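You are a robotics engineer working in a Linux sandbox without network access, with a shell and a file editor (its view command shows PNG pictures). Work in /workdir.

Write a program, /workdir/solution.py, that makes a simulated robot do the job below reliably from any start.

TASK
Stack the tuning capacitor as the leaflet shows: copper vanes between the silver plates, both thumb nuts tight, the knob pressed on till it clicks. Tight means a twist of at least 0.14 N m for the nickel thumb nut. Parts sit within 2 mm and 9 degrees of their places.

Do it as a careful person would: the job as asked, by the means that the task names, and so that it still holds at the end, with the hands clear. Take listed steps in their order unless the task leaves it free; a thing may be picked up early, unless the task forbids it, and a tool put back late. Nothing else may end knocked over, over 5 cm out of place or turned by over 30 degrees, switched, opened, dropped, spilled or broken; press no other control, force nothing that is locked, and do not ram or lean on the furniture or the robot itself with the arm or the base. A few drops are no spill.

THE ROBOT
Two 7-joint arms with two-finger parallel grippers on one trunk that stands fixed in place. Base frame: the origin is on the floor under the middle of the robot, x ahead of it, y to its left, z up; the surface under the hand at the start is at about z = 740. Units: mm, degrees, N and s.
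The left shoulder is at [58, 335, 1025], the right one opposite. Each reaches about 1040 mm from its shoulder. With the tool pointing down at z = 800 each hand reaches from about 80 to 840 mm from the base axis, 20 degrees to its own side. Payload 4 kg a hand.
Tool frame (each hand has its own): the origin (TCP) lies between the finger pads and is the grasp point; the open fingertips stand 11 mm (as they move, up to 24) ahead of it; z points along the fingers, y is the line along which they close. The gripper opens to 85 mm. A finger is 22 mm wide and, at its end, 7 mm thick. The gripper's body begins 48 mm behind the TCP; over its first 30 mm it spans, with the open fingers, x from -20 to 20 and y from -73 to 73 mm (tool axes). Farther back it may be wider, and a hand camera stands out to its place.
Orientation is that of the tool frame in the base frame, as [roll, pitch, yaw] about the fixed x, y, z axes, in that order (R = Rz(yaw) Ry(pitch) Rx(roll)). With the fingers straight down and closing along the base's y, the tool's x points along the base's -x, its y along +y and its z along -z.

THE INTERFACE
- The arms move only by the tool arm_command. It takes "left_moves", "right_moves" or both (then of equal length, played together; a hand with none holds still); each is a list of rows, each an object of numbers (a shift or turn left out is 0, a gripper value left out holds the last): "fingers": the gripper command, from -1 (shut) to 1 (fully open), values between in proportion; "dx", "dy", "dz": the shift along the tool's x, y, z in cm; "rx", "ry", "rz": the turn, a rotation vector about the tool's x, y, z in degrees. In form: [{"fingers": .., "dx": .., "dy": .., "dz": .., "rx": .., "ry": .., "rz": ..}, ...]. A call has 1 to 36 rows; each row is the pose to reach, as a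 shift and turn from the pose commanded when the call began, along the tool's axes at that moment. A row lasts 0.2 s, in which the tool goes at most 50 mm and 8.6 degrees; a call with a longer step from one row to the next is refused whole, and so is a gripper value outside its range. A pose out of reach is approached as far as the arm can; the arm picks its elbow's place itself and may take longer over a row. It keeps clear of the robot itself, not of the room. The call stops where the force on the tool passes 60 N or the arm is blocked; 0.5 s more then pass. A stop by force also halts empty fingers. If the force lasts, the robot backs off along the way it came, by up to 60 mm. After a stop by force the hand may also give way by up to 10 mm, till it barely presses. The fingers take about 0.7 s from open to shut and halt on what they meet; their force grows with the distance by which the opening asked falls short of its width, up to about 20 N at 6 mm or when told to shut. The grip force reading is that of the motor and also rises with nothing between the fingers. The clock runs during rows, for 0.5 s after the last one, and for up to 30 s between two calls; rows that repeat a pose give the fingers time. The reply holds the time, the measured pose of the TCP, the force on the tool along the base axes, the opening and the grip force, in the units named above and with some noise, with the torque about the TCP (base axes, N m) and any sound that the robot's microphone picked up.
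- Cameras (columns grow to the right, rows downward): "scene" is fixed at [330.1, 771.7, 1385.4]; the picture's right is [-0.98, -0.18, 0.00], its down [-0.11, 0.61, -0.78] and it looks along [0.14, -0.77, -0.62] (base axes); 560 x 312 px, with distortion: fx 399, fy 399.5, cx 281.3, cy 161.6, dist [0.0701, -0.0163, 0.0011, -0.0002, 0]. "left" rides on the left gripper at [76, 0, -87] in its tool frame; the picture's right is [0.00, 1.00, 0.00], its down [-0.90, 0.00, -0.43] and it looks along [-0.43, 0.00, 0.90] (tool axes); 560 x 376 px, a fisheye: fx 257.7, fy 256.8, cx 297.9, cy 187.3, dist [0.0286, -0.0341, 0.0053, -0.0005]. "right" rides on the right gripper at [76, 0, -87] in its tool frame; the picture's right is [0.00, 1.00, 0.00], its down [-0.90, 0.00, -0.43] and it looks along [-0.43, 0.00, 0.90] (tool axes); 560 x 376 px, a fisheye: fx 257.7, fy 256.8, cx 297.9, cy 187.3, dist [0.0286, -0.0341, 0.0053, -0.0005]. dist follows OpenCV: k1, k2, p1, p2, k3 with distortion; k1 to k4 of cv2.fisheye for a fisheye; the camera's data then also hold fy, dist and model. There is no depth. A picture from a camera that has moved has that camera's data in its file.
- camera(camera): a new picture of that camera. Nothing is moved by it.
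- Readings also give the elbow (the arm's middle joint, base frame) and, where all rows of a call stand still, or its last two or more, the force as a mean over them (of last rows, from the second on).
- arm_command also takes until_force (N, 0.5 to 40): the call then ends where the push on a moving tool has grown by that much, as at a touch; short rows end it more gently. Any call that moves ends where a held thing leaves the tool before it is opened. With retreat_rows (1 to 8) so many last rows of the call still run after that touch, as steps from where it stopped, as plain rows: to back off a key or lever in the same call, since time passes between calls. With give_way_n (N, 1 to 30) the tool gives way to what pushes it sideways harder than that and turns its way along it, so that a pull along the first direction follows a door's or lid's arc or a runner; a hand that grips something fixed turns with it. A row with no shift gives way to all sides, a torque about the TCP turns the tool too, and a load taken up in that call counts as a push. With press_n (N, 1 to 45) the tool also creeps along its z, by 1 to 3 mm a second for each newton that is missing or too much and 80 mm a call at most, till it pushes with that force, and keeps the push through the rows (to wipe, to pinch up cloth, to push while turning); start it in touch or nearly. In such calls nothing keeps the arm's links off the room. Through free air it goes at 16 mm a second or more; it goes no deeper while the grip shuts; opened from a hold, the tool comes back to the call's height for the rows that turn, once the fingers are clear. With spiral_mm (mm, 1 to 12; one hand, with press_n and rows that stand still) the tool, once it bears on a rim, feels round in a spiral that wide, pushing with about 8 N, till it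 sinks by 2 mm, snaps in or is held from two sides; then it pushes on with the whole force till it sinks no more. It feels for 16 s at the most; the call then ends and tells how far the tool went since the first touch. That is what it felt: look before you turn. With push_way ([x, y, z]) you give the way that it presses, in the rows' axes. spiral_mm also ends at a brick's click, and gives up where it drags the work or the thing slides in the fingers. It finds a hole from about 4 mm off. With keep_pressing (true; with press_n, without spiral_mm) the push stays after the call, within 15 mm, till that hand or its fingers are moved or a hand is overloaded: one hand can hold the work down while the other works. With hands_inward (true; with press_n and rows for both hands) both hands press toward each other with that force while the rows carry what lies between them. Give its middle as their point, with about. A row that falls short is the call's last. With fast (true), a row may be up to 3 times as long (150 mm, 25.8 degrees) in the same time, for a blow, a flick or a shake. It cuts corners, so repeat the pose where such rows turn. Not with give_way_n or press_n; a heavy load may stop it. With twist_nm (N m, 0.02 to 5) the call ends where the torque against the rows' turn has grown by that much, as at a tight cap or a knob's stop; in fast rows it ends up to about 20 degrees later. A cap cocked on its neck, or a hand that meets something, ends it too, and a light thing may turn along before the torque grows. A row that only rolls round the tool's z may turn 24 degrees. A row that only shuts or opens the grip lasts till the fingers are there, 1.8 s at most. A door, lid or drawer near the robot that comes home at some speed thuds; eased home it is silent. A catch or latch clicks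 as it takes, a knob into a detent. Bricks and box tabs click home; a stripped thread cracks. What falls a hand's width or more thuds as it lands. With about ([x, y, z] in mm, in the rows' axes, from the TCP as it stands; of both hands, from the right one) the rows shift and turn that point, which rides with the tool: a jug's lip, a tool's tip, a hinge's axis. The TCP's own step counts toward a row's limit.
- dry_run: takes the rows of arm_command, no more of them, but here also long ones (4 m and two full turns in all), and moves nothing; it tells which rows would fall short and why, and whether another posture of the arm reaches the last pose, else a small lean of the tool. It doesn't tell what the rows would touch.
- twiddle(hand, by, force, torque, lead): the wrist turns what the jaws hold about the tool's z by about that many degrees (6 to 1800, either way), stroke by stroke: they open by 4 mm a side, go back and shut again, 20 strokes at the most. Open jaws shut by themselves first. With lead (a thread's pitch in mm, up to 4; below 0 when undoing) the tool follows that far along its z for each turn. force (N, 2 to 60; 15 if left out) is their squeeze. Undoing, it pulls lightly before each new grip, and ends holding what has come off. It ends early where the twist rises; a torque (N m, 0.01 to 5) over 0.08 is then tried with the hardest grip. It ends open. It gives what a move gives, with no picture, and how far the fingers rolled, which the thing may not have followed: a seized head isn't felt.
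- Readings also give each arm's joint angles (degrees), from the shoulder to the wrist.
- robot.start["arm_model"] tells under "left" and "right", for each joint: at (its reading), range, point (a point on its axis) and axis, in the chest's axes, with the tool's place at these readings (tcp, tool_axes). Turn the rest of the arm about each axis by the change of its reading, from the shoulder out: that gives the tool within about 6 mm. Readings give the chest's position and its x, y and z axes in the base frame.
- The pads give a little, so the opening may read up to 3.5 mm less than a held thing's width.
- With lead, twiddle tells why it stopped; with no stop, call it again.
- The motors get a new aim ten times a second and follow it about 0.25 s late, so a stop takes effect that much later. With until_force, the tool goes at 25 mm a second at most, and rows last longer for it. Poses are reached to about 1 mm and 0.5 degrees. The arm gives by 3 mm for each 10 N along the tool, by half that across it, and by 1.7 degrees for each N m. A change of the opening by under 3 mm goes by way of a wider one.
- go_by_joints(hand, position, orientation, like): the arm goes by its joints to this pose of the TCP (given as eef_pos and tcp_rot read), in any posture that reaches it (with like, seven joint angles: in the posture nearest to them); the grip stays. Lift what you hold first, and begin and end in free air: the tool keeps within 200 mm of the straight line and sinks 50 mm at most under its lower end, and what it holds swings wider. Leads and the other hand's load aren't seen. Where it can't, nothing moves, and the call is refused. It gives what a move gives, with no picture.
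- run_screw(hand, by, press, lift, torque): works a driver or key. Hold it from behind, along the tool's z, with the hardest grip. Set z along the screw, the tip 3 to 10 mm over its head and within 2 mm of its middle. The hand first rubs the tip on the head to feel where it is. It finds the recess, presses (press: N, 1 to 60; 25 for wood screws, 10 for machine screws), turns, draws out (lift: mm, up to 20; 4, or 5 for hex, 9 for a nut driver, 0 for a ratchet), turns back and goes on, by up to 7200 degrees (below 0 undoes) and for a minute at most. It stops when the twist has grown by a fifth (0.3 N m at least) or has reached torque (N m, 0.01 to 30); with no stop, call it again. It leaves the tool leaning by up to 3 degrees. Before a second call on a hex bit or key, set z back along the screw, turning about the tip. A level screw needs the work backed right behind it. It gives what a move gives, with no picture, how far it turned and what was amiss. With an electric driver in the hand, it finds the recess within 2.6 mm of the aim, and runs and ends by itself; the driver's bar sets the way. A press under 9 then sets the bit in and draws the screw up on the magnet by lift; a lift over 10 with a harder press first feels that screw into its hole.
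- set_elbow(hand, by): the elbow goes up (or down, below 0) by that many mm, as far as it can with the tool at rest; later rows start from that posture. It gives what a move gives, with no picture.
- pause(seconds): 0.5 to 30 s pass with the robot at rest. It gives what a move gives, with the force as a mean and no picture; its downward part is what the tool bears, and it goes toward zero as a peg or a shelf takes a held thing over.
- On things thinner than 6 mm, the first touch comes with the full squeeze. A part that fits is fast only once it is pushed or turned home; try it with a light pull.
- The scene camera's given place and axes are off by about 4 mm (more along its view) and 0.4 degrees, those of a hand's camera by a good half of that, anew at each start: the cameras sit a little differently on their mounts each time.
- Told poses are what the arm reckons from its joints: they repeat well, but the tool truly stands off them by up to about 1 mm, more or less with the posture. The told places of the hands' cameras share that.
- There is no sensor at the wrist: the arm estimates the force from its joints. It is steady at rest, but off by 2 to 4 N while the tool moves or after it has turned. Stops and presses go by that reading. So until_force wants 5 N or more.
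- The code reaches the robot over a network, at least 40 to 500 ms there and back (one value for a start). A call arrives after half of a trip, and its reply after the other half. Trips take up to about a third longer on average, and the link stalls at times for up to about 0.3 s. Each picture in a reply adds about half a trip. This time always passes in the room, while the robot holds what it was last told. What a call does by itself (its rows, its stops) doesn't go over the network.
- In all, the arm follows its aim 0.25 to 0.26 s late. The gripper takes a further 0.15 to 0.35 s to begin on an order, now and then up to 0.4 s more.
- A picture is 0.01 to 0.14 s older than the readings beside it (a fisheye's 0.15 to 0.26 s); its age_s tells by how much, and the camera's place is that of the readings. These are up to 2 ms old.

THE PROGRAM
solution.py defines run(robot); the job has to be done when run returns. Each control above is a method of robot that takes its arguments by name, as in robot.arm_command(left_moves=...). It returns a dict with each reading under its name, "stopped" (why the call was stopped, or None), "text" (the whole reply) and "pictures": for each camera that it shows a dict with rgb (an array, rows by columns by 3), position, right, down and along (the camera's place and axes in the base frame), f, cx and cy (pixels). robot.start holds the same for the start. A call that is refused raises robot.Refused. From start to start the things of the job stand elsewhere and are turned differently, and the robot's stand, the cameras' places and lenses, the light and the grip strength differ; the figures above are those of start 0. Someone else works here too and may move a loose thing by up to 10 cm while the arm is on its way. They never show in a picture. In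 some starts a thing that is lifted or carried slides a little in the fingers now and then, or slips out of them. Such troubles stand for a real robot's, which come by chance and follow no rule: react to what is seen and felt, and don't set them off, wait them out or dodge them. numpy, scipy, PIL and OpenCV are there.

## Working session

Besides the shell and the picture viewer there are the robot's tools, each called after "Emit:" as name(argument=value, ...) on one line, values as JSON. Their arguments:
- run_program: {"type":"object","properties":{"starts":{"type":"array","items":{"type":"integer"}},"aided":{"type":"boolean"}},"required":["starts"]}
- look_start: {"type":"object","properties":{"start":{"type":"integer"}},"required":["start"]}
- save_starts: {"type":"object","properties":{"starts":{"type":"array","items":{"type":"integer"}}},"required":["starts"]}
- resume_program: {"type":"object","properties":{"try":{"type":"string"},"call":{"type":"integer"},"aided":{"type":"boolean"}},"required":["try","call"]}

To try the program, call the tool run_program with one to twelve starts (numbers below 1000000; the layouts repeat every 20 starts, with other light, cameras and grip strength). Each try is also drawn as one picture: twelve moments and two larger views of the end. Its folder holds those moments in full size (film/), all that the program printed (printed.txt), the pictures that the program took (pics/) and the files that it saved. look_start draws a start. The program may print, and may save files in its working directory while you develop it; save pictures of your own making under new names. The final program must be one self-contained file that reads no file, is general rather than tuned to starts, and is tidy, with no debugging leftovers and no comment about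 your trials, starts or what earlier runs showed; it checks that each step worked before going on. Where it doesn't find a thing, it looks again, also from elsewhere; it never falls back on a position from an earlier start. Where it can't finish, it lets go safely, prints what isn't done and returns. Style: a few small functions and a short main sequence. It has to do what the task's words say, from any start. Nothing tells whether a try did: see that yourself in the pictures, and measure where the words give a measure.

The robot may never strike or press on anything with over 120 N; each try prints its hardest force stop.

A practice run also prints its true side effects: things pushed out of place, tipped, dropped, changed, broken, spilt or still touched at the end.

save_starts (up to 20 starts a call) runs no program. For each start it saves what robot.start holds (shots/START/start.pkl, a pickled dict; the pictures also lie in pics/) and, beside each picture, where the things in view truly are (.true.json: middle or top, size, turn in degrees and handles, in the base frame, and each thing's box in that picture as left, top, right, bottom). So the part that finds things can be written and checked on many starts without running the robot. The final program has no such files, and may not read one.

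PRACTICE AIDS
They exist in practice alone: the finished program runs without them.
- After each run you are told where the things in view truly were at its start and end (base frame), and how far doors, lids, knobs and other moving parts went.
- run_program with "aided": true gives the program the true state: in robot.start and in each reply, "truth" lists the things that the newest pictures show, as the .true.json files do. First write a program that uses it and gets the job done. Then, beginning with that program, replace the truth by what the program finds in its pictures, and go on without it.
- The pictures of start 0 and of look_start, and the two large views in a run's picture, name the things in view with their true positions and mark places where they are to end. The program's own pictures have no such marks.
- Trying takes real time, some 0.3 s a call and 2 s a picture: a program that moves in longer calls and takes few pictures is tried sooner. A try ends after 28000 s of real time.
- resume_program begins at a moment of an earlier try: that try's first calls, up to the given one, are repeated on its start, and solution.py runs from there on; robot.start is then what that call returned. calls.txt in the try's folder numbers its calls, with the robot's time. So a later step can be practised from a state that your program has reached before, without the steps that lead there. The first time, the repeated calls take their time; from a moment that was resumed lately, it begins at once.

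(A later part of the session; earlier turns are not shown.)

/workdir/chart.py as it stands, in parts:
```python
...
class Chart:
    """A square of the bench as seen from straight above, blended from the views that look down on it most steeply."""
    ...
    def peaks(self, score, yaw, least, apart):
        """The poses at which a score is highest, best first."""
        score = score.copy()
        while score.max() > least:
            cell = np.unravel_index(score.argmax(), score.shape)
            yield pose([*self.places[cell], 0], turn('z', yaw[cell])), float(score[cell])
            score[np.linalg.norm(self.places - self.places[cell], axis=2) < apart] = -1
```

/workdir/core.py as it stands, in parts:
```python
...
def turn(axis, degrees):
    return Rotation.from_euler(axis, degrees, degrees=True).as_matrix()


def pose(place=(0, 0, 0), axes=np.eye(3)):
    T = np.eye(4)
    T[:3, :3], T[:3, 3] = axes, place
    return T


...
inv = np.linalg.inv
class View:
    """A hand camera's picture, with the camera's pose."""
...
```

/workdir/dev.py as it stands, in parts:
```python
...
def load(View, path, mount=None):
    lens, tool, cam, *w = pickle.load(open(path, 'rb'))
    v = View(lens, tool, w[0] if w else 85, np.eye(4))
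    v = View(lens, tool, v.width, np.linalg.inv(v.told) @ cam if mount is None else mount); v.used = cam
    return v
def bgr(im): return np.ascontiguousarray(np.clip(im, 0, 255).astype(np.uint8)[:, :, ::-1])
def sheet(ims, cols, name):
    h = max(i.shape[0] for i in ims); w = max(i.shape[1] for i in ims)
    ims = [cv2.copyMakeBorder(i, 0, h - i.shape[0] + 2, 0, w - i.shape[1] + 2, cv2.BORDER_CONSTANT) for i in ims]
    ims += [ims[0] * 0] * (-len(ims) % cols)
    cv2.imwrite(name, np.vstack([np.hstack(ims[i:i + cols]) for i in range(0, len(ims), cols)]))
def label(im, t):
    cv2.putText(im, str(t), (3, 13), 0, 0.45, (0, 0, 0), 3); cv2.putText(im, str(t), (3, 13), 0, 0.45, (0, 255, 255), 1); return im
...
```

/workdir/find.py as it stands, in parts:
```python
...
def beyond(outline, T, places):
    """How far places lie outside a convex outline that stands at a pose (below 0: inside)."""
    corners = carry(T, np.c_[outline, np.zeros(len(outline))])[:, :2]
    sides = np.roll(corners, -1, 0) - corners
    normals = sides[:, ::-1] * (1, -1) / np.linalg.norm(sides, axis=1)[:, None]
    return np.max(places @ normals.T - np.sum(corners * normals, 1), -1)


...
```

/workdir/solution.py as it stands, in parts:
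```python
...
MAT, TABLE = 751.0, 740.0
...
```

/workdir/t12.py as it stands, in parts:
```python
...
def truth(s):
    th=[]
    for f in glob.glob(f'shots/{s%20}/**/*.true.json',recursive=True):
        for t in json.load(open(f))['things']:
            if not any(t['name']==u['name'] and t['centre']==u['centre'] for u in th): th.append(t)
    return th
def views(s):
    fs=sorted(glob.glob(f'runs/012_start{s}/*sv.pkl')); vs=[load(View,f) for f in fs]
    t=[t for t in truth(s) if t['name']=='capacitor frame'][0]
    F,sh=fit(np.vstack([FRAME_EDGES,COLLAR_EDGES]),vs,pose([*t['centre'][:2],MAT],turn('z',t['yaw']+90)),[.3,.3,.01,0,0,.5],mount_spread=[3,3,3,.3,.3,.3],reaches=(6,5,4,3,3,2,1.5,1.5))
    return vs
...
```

```bash
cd /workdir && cat old/exp.py; echo -------; cat old/expb.py; echo ------; tail -40 solution.py | head -20; nproc; free -g | head -2
```

```text
N = [0]
def snap(arm, tag):
    N[0] += 1
    return keep(arm.look(), f'{N[0]:03d}_{tag}')
def st(arm, tag):
    r = arm.reply
    log(f"   {tag} t={r['t']}", arm.tool[:3, 3], 'w', arm.width, r[arm.side + '_finger_force'], 'F', arm.force, r['stopped'], [l for l in r['text'].split('\n') if not l.startswith(('left', 'right', 'chest', 't:'))])
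GRIP = {'plate': (2, -4.5, 36), 'spacer': (0, 2, 13), 'vane': (0, 3.5, 19), 'top plate': (-15.4, 1, 51), 'nut': (0, 4, 22), 'knob': (0, 8, 29)}
def grip(kind, heading, y=0):
    x, z, w = GRIP[kind]
    return pose([x, y, z + fingertips(w)], downward(heading))
def behind(T, by=76): return T @ pose([-by, 0, 0])
def at_height(T, z): return raised(T, z - T[2, 3])
def settle(arm, T):
    for i in range(4):
        arm.move(T, rest=1)
        e = twist(inv(T) @ arm.tool)
        if np.hypot(*e[:2]) < 0.45: break
        arm.move(raised(T, 1.5))
    log('   settle', i, e)
def pick(arm, kind, guess, G, travel=True, open_by=12):
    w = GRIP[kind][2]
    sp = [5, 5, 1, 0, 0, 4 if kind in ('plate', 'vane', 'top plate') else 0]
    T = guess @ G
    if travel:
        arm.move(at_height(arm.aim, 905)); arm.travel(at_height(behind(T, 60), 905)); arm.fingers(w + open_by)
        arm.move(raised(behind(T, 60), 45), rest=2); a = snap(arm, kind + '_a')
        P, sh = fit(EDGES[kind], [a], guess, sp, reaches=(8, 6, 4, 3, 2, 1.5)); log(kind, 'a', twist(P), sh)
        vs = [a]
    else: P = guess; vs = []
    arm.move(raised(P @ G, 25), rest=2); b = snap(arm, kind + '_b')
    P, sh = fit(EDGES[kind], vs + [b], P, sp); log(kind, 'ab', twist(P), sh)
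    arm.move(raised(P @ G, 8)); arm.move(P @ G, step=2, until_force=8); st(arm, 'down')
    arm.fingers(0); st(arm, 'shut')
    H0 = inv(arm.tool) @ P
    c = snap(arm, kind + '_c')
    H1, sh = fit(EDGES[kind], [c], H0, [2, 2, 0.1, 0, 0, sp[5]], held=True); log('  held', twist(inv(H0) @ H1), sh, H1[:3, 3])
    return H1
def insert(arm, kind, F, seat, H, low=None, release=True):
    arm.move(raised(arm.aim, 10), step=5)
    arm.move(at_height(arm.aim, 905))
    top = SHAFT_TOP if kind in ('vane', 'knob', 'top plate') else ROD_TOP
    def tool(z): return F @ pose([*seat[:2], z], turn('z', seat[3])) @ inv(H)
    arm.travel(at_height(behind(tool(top + 15)), 905))
    arm.move(behind(tool(top + 15)), rest=2); a = snap(arm, kind + '_ia')
    arm.move(tool(top + 15), rest=2); b = snap(arm, kind + '_ib')
    F2, sh = fit(np.vstack([BASE, TIPS]), [a, b], F, [3, 3, 1, 0, 0, 2], reaches=(3, 2, 1.5, 1.5)); log(kind, 'frame', twist(F2), sh); F = F2
    r = kind in ('plate', 'vane', 'top plate')
    H2, sh = fit(EDGES[kind], [a, b], H, [2, 2, 0.2, 2 * r, 2 * r, 3 * r], held=True, reaches=(3, 2, 1.5, 1.5)); log('  held', twist(inv(H) @ H2), sh); H = H2
    settle(arm, tool(top + 2.5)); st(arm, 'above')
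    arm.move(tool(top - 8), step=0.8, until_force=6); st(arm, 'entered')
    snap(arm, kind + '_in')
    if arm.reply['stopped']: raise SystemExit
    if not release: return F, H
    arm.move(tool(max(seat[2] + 1, low or 0)), step=3, until_force=8); st(arm, 'low')
    arm.fingers(GRIP[kind][2] + 8); st(arm, 'open')
    arm.move(at_height(arm.aim, 890), rest=2); st(arm, 'up'); v = snap(arm, kind + '_done')
    S = F @ pose(seat[:3], turn('z', seat[3]))
    S2, sh = fit(EDGES[kind], [v], S, [.5, .5, 3, 0, 0, 1 * r]); log('  seated', twist(inv(S) @ S2), sh)
    return F, H
def calib(L, F):
    vs = []
    for h in [30, 105, 180, -105]:
        L.travel(pose([*F[:2, 3], 900], downward(h))); L.move(L.aim, rest=1); vs.append(snap(L, 'cal'))
    L.move(behind(L.aim, 70), rest=2); vs.append(snap(L, 'cal'))
    F, sh = fit(np.vstack([BASE, TIPS, COLLARS]), vs, F, [5, 5, .05, 0, 0, 3], mount_spread=[3, 3, 3, .3, .3, .3], reaches=(6, 5, 4, 3, 3, 2, 1.5, 1.5))
    L.mount = inv(vs[0].told) @ vs[0].camera
    log('calib', twist(F), sh, twist(L.mount))
    return F
def plate(L, F, x, k):
    P = pose([x - 2, 280, 760])
    H = pick(L, 'plate', P, grip('plate', -90, -7))
    L.move(raised(L.aim, 1.5)); L.move(pose([0, 15, 0]) @ L.aim, step=5); L.move(raised(L.aim, -1.2)); L.fingers(46); P = L.tool @ H
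    L.move(raised(L.aim, 20))
    H = pick(L, 'plate', P, grip('plate', -90, -23), travel=False)
    return insert(L, 'plate', F, (15, 0, 33 + 11.5 * k, 0), H, low=52)[0]
def run(robot):
    L, R = Arm(robot, 'left'), Arm(robot, 'right')
    R.travel(pose([380, -380, 1000], downward(90)))
    F = calib(L, pose([456, 85, MAT]))
    L.move(pose([360, 40, 900], downward(-105))); L.fingers(13); L.move(at_height(L.aim, 780)); L.move(at_height(L.aim, 765), step=0.6, until_force=5); st(L, 'touch'); L.move(at_height(L.aim, 800))
    F = plate(L, F, 535, 0)
    for p, c in (((512, 202), RODS[0]), ((342, 106), RODS[1])):
        H = pick(L, 'spacer', pose([*p, MAT]), grip('spacer', -90))
        F, _ = insert(L, 'spacer', F, (*c, 34.5, 0), H)
    H = pick(L, 'vane', pose([486, -120, MAT]), grip('vane', 180))
    F, _ = insert(L, 'vane', F, (*SHAFT, 39, 0), H)
    F = plate(L, F, 465, 1)
-------


N = [0]
def snap(arm, tag):
    N[0] += 1
    return keep(arm.look(), f'{N[0]:03d}_{tag}')
def st(arm, tag):
    r = arm.reply
    log(f"   {tag} t={r['t']}", arm.tool[:3, 3], 'w', arm.width, r[arm.side + '_finger_force'], 'F', arm.force, r['stopped'], [l for l in r['text'].split('\n') if not l.startswith(('left', 'right', 'chest', 't:'))])
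GRIP = {'plate': (2, -4.5, 36), 'spacer': (0, 2, 13), 'vane': (0, 3.5, 19), 'top plate': (-15.4, 1, 51), 'nut': (0, 4, 22), 'knob': (0, 8, 29)}
def grip(kind, heading, y=0, lean=0, dx=0):
    x, z, w = GRIP[kind]
    return pose([x + dx, y, z + 11 * abs(np.sin(np.radians(lean)))], downward(heading, lean)) @ pose([0, 0, -fingertips(w)])
def behind(T, by=76): return at_height(T @ pose([-by, 0, 0]), T[2, 3])
def at_height(T, z): return raised(T, z - T[2, 3])
def settle(arm, T):
    for i in range(4):
        arm.move(T, rest=1)
        e = twist(inv(T) @ arm.tool)
        if np.hypot(*e[:2]) < 0.45: break
        arm.move(raised(T, 1.5))
    log('   settle', i, e)
def pick(arm, kind, guess, G, travel=True, open_by=12):
    w = GRIP[kind][2]
    sp = [5, 5, 1, 0, 0, 4 if kind in ('plate', 'vane', 'top plate') else 0]
    T = guess @ G
    if travel:
        arm.move(at_height(arm.aim, 905)); arm.travel(at_height(behind(T, 60), 905)); arm.fingers(w + open_by)
        arm.move(raised(behind(T, 60), 45), rest=2); a = snap(arm, kind + '_a')
        P, sh = fit(EDGES[kind], [a], guess, sp, reaches=(8, 6, 4, 3, 2, 1.5)); log(kind, 'a', twist(P), sh)
        vs = [a]
    else: P = guess; vs = []
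    arm.move(raised(P @ G, 25), rest=2); b = snap(arm, kind + '_b')
    P, sh = fit(EDGES[kind], vs + [b], P, sp); log(kind, 'ab', twist(P), sh)
    arm.move(raised(P @ G, 8)); arm.move(P @ G, step=2, until_force=8); st(arm, 'down')
    arm.fingers(0); st(arm, 'shut')
    H0 = inv(arm.tool) @ P
    c = snap(arm, kind + '_c')
    H1, sh = fit(EDGES[kind], [c], H0, [2, 2, 0.1, 0, 0, sp[5]], held=True); log('  held', twist(inv(H0) @ H1), sh, H1[:3, 3])
    return H1
def insert(arm, kind, F, seat, H, low=None, release=True):
    arm.move(raised(arm.aim, 10), step=5)
    arm.move(at_height(arm.aim, 905))
    top = SHAFT_TOP if kind in ('vane', 'knob', 'top plate') else ROD_TOP
    def tool(z): return F @ pose([*seat[:2], z], turn('z', seat[3])) @ inv(H)
    arm.travel(at_height(behind(tool(top + 15)), 905))
    arm.move(behind(tool(top + 15)), rest=2); a = snap(arm, kind + '_ia')
    arm.move(tool(top + 15), rest=2); b = snap(arm, kind + '_ib')
    F2, sh = fit(np.vstack([BASE, TIPS]), [a, b], F, [3, 3, 1, 0, 0, 2], reaches=(3, 2, 1.5, 1.5)); log(kind, 'frame', twist(F2), sh); F = F2
    r = kind in ('plate', 'vane', 'top plate')
    H2, sh = fit(EDGES[kind], [a, b], H, [2, 2, 0.2, 2 * r, 2 * r, 3 * r], held=True, reaches=(3, 2, 1.5, 1.5)); log('  held', twist(inv(H) @ H2), sh); H = H2
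    settle(arm, tool(top + 2.5)); st(arm, 'above')
    arm.move(tool(top - 8), step=0.8, until_force=6); st(arm, 'entered')
    snap(arm, kind + '_in')
    if arm.reply['stopped'] and kind != 'nut':
        arm.read(arm.robot.arm_command(left_moves=[{}] * 2, press_n=6, spiral_mm=2.5)); st(arm, 'spiral'); log(arm.reply['text']); snap(arm, kind + '_sp')
    if not release: return F, H
    arm.move(tool(max(seat[2] + 1, low or 0)), step=3, until_force=8); st(arm, 'low')
    arm.fingers(GRIP[kind][2] + 8); st(arm, 'open')
    arm.move(at_height(arm.aim, 890), rest=2); st(arm, 'up'); v = snap(arm, kind + '_done')
    S = F @ pose(seat[:3], turn('z', seat[3]))
    S2, sh = fit(EDGES[kind], [v], S, [.5, .5, 3, 0, 0, 1 * r]); log('  seated', twist(inv(S) @ S2), sh)
    return F, H
def calib(L, F):
    vs = []
    for h in [30, 105, 180, -105]:
        L.travel(pose([*F[:2, 3], 900], downward(h))); L.move(L.aim, rest=1); vs.append(snap(L, 'cal'))
    L.move(behind(L.aim, 70), rest=2); vs.append(snap(L, 'cal'))
    F, sh = fit(np.vstack([BASE, TIPS, COLLARS]), vs, F, [5, 5, .05, 0, 0, 3], mount_spread=[3, 3, 3, .3, .3, .3], reaches=(6, 5, 4, 3, 3, 2, 1.5, 1.5))
    L.mount = inv(vs[0].told) @ vs[0].camera
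    log('calib', twist(F), sh, twist(L.mount))
    return F
def plate(L, F, x, k):
    P = pose([x - 2, 280, 760])
    H = pick(L, 'plate', P, grip('plate', -90, -7))
    L.move(raised(L.aim, 1.5)); L.move(pose([0, 15, 0]) @ L.aim, step=5); L.move(raised(L.aim, -1.2)); L.fingers(46); P = L.tool @ H
    L.move(raised(L.aim, 20))
    H = pick(L, 'plate', P, grip('plate', -90, -23), travel=False)
    return insert(L, 'plate', F, (15, 0, 33 + 11.5 * k, 0), H, low=52)[0]
------
    arm.move(tool(max(seat[2] + 1, low or 0)), step=3, until_force=8); st(arm, 'low')
    arm.fingers(GRIP[kind][2] + 8); st(arm, 'open')
    arm.move(at_height(arm.aim, 890), rest=2); st(arm, 'up'); v = snap(arm, kind + '_done')
    S = F @ pose(seat[:3], turn('z', seat[3]))
    S2, sh = fit(EDGES[kind], [v], S, [.5, .5, 3, 0, 0, 1 * r]); log('  seated', twist(inv(S) @ S2), sh)
    return F, H
def calib(L, F):
    vs = []
    for h in [30, 105, 180, -105]:
        L.travel(pose([*F[:2, 3], 900], downward(h))); L.move(L.aim, rest=1); vs.append(snap(L, 'cal'))
    L.move(behind(L.aim, 70), rest=2); vs.append(snap(L, 'cal'))
    F, sh = fit(np.vstack([BASE, TIPS, COLLARS]), vs, F, [5, 5, .05, 0, 0, 3], mount_spread=[3, 3, 3, .3, .3, .3], reaches=(6, 5, 4, 3, 3, 2, 1.5, 1.5))
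    L.mount = inv(vs[0].told) @ vs[0].camera
    log('calib', twist(F), sh, twist(L.mount))
    return F
def plate(L, F, x, k):
    P = pose([x - 2, 280, 760])
    H = pick(L, 'plate', P, grip('plate', -90, -7))
    L.move(raised(L.aim, 1.5)); L.move(pose([0, 15, 0]) @ L.aim, step=5); L.move(raised(L.aim, -1.2)); L.fingers(46); P = L.tool @ H
    L.move(raised(L.aim, 20))
2
               total        used        free      shared  buff/cache   available
Mem:               3           0           3           0           0           3
```

```bash
cd /workdir && ls shots/0 shots/0/* | head -30; python - <<'E'
import json,glob
from t12 import truth
for t in truth(0): print({k:v for k,v in t.items() if k!='box'})
E
```

```text
shots/0/start.pkl

shots/0:
pics
start.pkl

shots/0/pics:
000_left.json
000_left.png
000_left.true.json
000_right.json
000_right.png
000_right.true.json
000_scene.json
000_scene.png
000_scene.true.json
{'name': 'capacitor frame', 'centre': [456.0, 85.0, 802.0], 'size': [144.0, 106.0, 103.0], 'yaw': -90.0, 'tilt': 0, 'foot_top_z': [751.0, 854.0]}
{'name': 'fixed plate', 'centre': [325.0, 280.0, 761.0], 'size': [106.0, 36.0, 2.0], 'yaw': -90.0, 'tilt': 0, 'foot_top_z': [760.0, 761.0]}
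{'name': 'brass spacer', 'centre': [512.0, 202.0, 756.0], 'size': [13.0, 13.0, 10.0], 'yaw': -178.0, 'tilt': 0, 'foot_top_z': [751.0, 761.0]}
{'name': 'brass spacer', 'centre': [287.0, 88.0, 756.0], 'size': [13.0, 13.0, 10.0], 'yaw': 138.0, 'tilt': 0, 'foot_top_z': [751.0, 761.0]}
{'name': 'copper moving vane', 'centre': [326.0, -120.0, 757.0], 'size': [84.0, 52.0, 12.0], 'yaw': -90.0, 'tilt': 0, 'foot_top_z': [751.0, 763.0]}
{'name': 'fixed plate', 'centre': [395.0, 280.0, 761.0], 'size': [106.0, 36.0, 2.0], 'yaw': -90.0, 'tilt': 0, 'foot_top_z': [760.0, 761.0]}
{'name': 'brass spacer', 'centre': [259.0, 43.0, 745.0], 'size': [13.0, 13.0, 10.0], 'yaw': 17.0, 'tilt': 0, 'foot_top_z': [740.0, 750.0]}
{'name': 'brass spacer', 'centre': [276.0, -106.0, 756.0], 'size': [13.0, 13.0, 10.0], 'yaw': -81.0, 'tilt': 0, 'foot_top_z': [751.0, 761.0]}
{'name': 'copper moving vane', 'centre': [414.0, -120.0, 757.0], 'size': [84.0, 52.0, 12.0], 'yaw': -90.0, 'tilt': 0, 'foot_top_z': [751.0, 763.0]}
{'name': 'fixed plate', 'centre': [465.0, 280.0, 761.0], 'size': [106.0, 36.0, 2.0], 'yaw': -90.0, 'tilt': 0, 'foot_top_z': [760.0, 761.0]}
{'name': 'brass spacer', 'centre': [242.0, 296.0, 745.0], 'size': [13.0, 13.0, 10.0], 'yaw': -60.0, 'tilt': 0, 'foot_top_z': [740.0, 750.0]}
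{'name': 'brass spacer', 'centre': [342.0, 106.0, 756.0], 'size': [13.0, 13.0, 10.0], 'yaw': 83.0, 'tilt': 0, 'foot_top_z': [751.0, 761.0]}
{'name': 'copper moving vane', 'centre': [502.0, -120.0, 757.0], 'size': [84.0, 52.0, 12.0], 'yaw': -90.0, 'tilt': 0, 'foot_top_z': [751.0, 763.0]}
{'name': 'fixed plate', 'centre': [535.0, 280.0, 761.0], 'size': [106.0, 36.0, 2.0], 'yaw': -90.0, 'tilt': 0, 'foot_top_z': [760.0, 761.0]}
{'name': 'brass spacer', 'centre': [276.0, 218.0, 756.0], 'size': [13.0, 13.0, 10.0], 'yaw': 110.0, 'tilt': 0, 'foot_top_z': [751.0, 761.0]}
{'name': 'brass spacer', 'centre': [339.0, 199.0, 756.0], 'size': [13.0, 13.0, 10.0], 'yaw': 153.0, 'tilt': 0, 'foot_top_z': [751.0, 761.0]}
```

View /workdir/start0/pics/000_left.png

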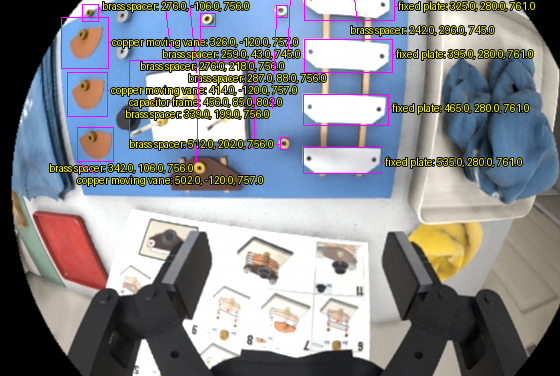

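```bash
cd /workdir && cat > t14.py <<'E'
from t12 import *
import t12
def log(*a): pass
t12.log=log
C={0:(435,85),6:(485,85),7:(435,35),9:(541,137),10:(535,35),11:(428,42),12:(435,35),14:(485,135),15:(435,35),16:(485,85),17:(435,-15),18:(635,85)}
VS={}
for s in (2,3,6,9,10,13,14,15,16,18):
    vs=views(s); VS[s]=[(v.lens,v.tool,v.width,np.linalg.inv(v.told)@v.camera) for v in vs]
pickle.dump(VS,open('vs.pkl','wb'))
ims=[]
for s in (3,13,15,18):
    vs=[View(*a) for a in VS[s]]
    c=Chart(vs,C.get(s,(435,85)),350,MAT+5)
    ims.append(label(bgr(c.rgb[::-1,::-1][100:600]),s))
sheet(ims,2,'v/p1.png')
E
time python t14.py
```

```text
real	0m3.608s
user	0m3.407s
sys	0m0.352s
```

View /workdir/v/p1.png

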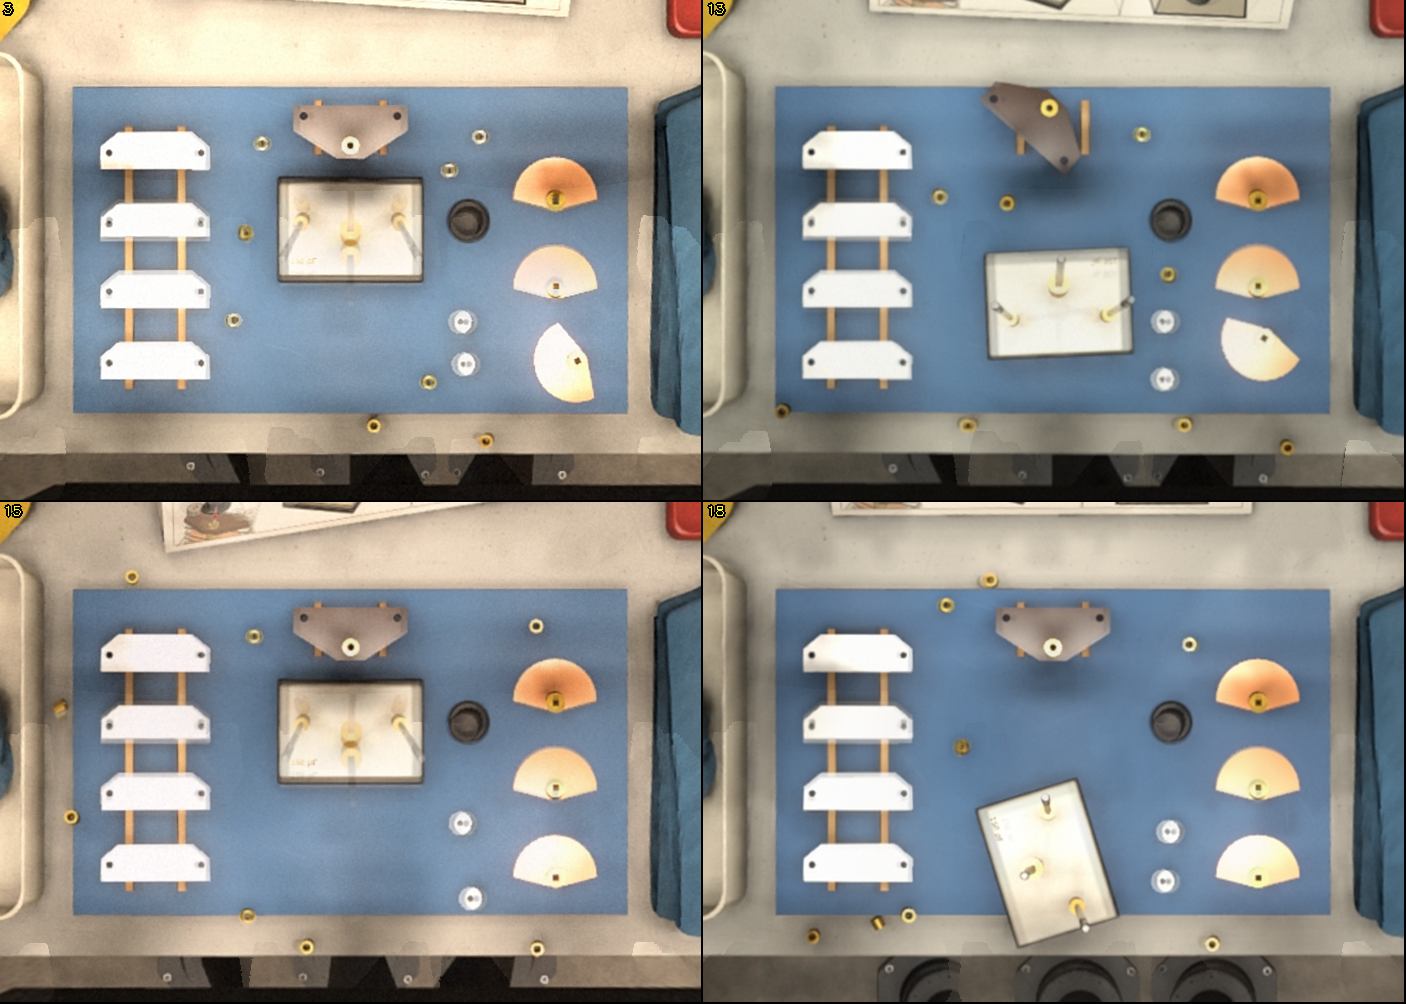

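```bash
cd /workdir && cat > t15.py <<'E'
from t12 import *
C={0:(435,85),6:(485,85),7:(435,35),9:(541,137),10:(535,35),11:(428,42),12:(435,35),14:(485,135),15:(435,35),16:(485,85),17:(435,-15),18:(635,85)}
VS=pickle.load(open('vs.pkl','rb'))
def grain(chart):
    gx,gy=np.gradient(np.log(cv2.GaussianBlur(chart.rgb.astype(np.float32),(0,0),0.9).clip(0)+40),axis=(0,1))
    g=np.sum((gx+1j*gy)**2,2)
    return g/(np.abs(g)+0.04**2)*chart.seen
def match(chart,g,edges,yaws):
    e=edges[edges[:,5]==0]
    n=int(np.linalg.norm(e[:,:2],axis=1).max()/chart.cell)+3
    sc=[]
    re,im=g.real.astype(np.float32),g.imag.astype(np.float32)
    for yaw in yaws:
        R=turn('z',yaw)[:2,:2]; p=np.round(e[:,:2]@R.T/chart.cell).astype(int)+n; t=e[:,3:5]@R.T@[1,1j]
        k=np.zeros((2*n+1,2*n+1),complex); np.add.at(k,tuple(p.T),-t**2/len(e))
        sc.append(cv2.filter2D(re,-1,k.real.astype(np.float32))+cv2.filter2D(im,-1,k.imag.astype(np.float32)))
    return np.max(sc,0),np.array(yaws)[np.argmax(sc,0)]
names={'fixed plate':PLATE,'copper moving vane':VANE}
for s in VS:
    vs=[View(*a) for a in VS[s]]; t=time.time(); out=[]
    for kind,z,n,cell in ((PLATE,11,4,2),(VANE,2,3,2),(TOP,15,1,2),(KNOB,8,1,2),(NUT,13,2,1),(SPACER,10,8,1)):
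        c=Chart(vs,C.get(s,(435,85)),360,MAT+z,cell); g=grain(c)
        sc,yaw=match(c,g,kind.edges,[0] if kind.round else range(0,360,4))
        sc*=beyond(MAT_OUTLINE,pose([*C.get(s,(435,85)),0]),c.places)<60
        pk=[k for _,(T,k) in zip(range(n+1),c.peaks(sc,yaw,0,kind.width))]
        out.append(f'{pk[n-1]:.2f}/{pk[n]:.2f}')
    print(s,*out,round(time.time()-t,1))
E
python t15.py
```

```text
2 0.95/0.58 0.70/0.57 0.85/0.61 0.86/0.51 0.96/0.67 0.66/0.58 3.8
3 0.92/0.58 0.66/0.55 0.83/0.58 0.85/0.49 0.96/0.66 0.69/0.67 3.6
6 0.95/0.57 0.75/0.54 0.82/0.61 0.81/0.51 0.97/0.68 0.75/0.64 3.7
9 0.93/0.56 0.69/0.54 0.83/0.60 0.86/0.52 0.96/0.65 0.66/0.58 3.8
10 0.95/0.54 0.67/0.53 0.83/0.60 0.86/0.51 0.97/0.67 0.64/0.59 3.9
13 0.95/0.58 0.70/0.49 0.75/0.61 0.85/0.49 0.96/0.79 0.74/0.60 3.9
14 0.94/0.62 0.76/0.54 0.81/0.60 0.85/0.51 0.98/0.67 0.76/0.61 4.2
15 0.94/0.57 0.66/0.54 0.82/0.60 0.85/0.56 0.96/0.62 0.74/0.57 4.0
16 0.93/0.56 0.68/0.54 0.84/0.61 0.84/0.54 0.94/0.67 0.70/0.62 4.0
18 0.95/0.58 0.68/0.53 0.82/0.59 0.84/0.53 0.96/0.69 0.66/0.60 3.9
```

```bash
cd /workdir && df -h . | tail -1; du -sh runs; ls runs/011_start0 runs/011_start0/pics | head -40; cat runs/011_start0/pics/$(ls runs/011_start0/pics | grep json | tail -1); tail -5 runs/011_start0/calls.txt | cut -c1-300; grep -h -i "twist\|twiddle\|stroke" runs/01[01]_start0/log.txt | cut -c1-420 | head -8
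```

```text
/dev/vda        252G  1.9G   80G   3% /
448M	runs
runs/011_start0:
001_knob_a.pkl
002_knob_b.pkl
003_knob_c.pkl
004_knob_ia.pkl
005_knob_ib.pkl
006_knob_in.pkl
007_pressed.pkl
008_end.pkl
009_end.pkl
calls.txt
film
film.png
log.txt
pics
printed.txt
solution.py

runs/011_start0/pics:
000_left.json
000_left.png
000_right.json
000_right.png
000_scene.json
000_scene.png
008_left.json
008_left.png
011_left.json
011_left.png
015_left.json
015_left.png
022_left.json
022_left.png
024_left.json
024_left.png
028_left.json
028_left.png
043_left.json
043_left.png
058_left.json
{"position": [450.0, 85.2, 983.1], "right": [-0.004, -1.0, -0.0012], "down": [-0.9028, 0.0031, 0.43], "along": [-0.4299, 0.0028, -0.9028], "f": 257.7, "cx": 297.9, "cy": 187.3, "fy": 256.8, "dist": [0.0286, -0.0341, 0.0053, -0.0005], "model": "fisheye", "age_s": 0.19}43 92.0 s arm_command
44 93.4 s arm_command
45 93.7 s camera
46 95.7 s arm_command
47 96.0 s camera
   twiddle t=847.5 [471.2  40.2 868.3] w 34.1 0.0 F [-1.   4.3 -1.5] None ['fingers rolled: 930.0', 'strokes: 6']
   twiddle t=918.6 [471.4  40.  866.6] w 33.7 0.1 F [-1.2  6.  -0.4] None ['fingers rolled: 900.0', 'strokes: 6']
   twiddle t=999.6 [471.5  40.  865.8] w 32.8 0.0 F [-1.1  5.2 -0.9] the twist at the wrist rose to the torque asked for ['fingers rolled: 860.0', 'strokes: 7', 'stopped: the twist at the wrist rose to the torque asked for']
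```

```bash
cd /workdir && python - <<'E'
import cv2,numpy as np
from dev import *
ims=[]
for n in ('008','011','015','058'):
    im=cv2.imread(f'runs/011_start0/pics/{n}_left.png')
    ims.append(cv2.resize(im[60:330,170:430],None,fx=1.6,fy=1.6,interpolation=cv2.INTER_CUBIC))
sheet(ims,4,'v/p1.png')
E
cat runs/011_start0/printed.txt | cut -c1-300 | tail -5
```

```text
(no output)
```

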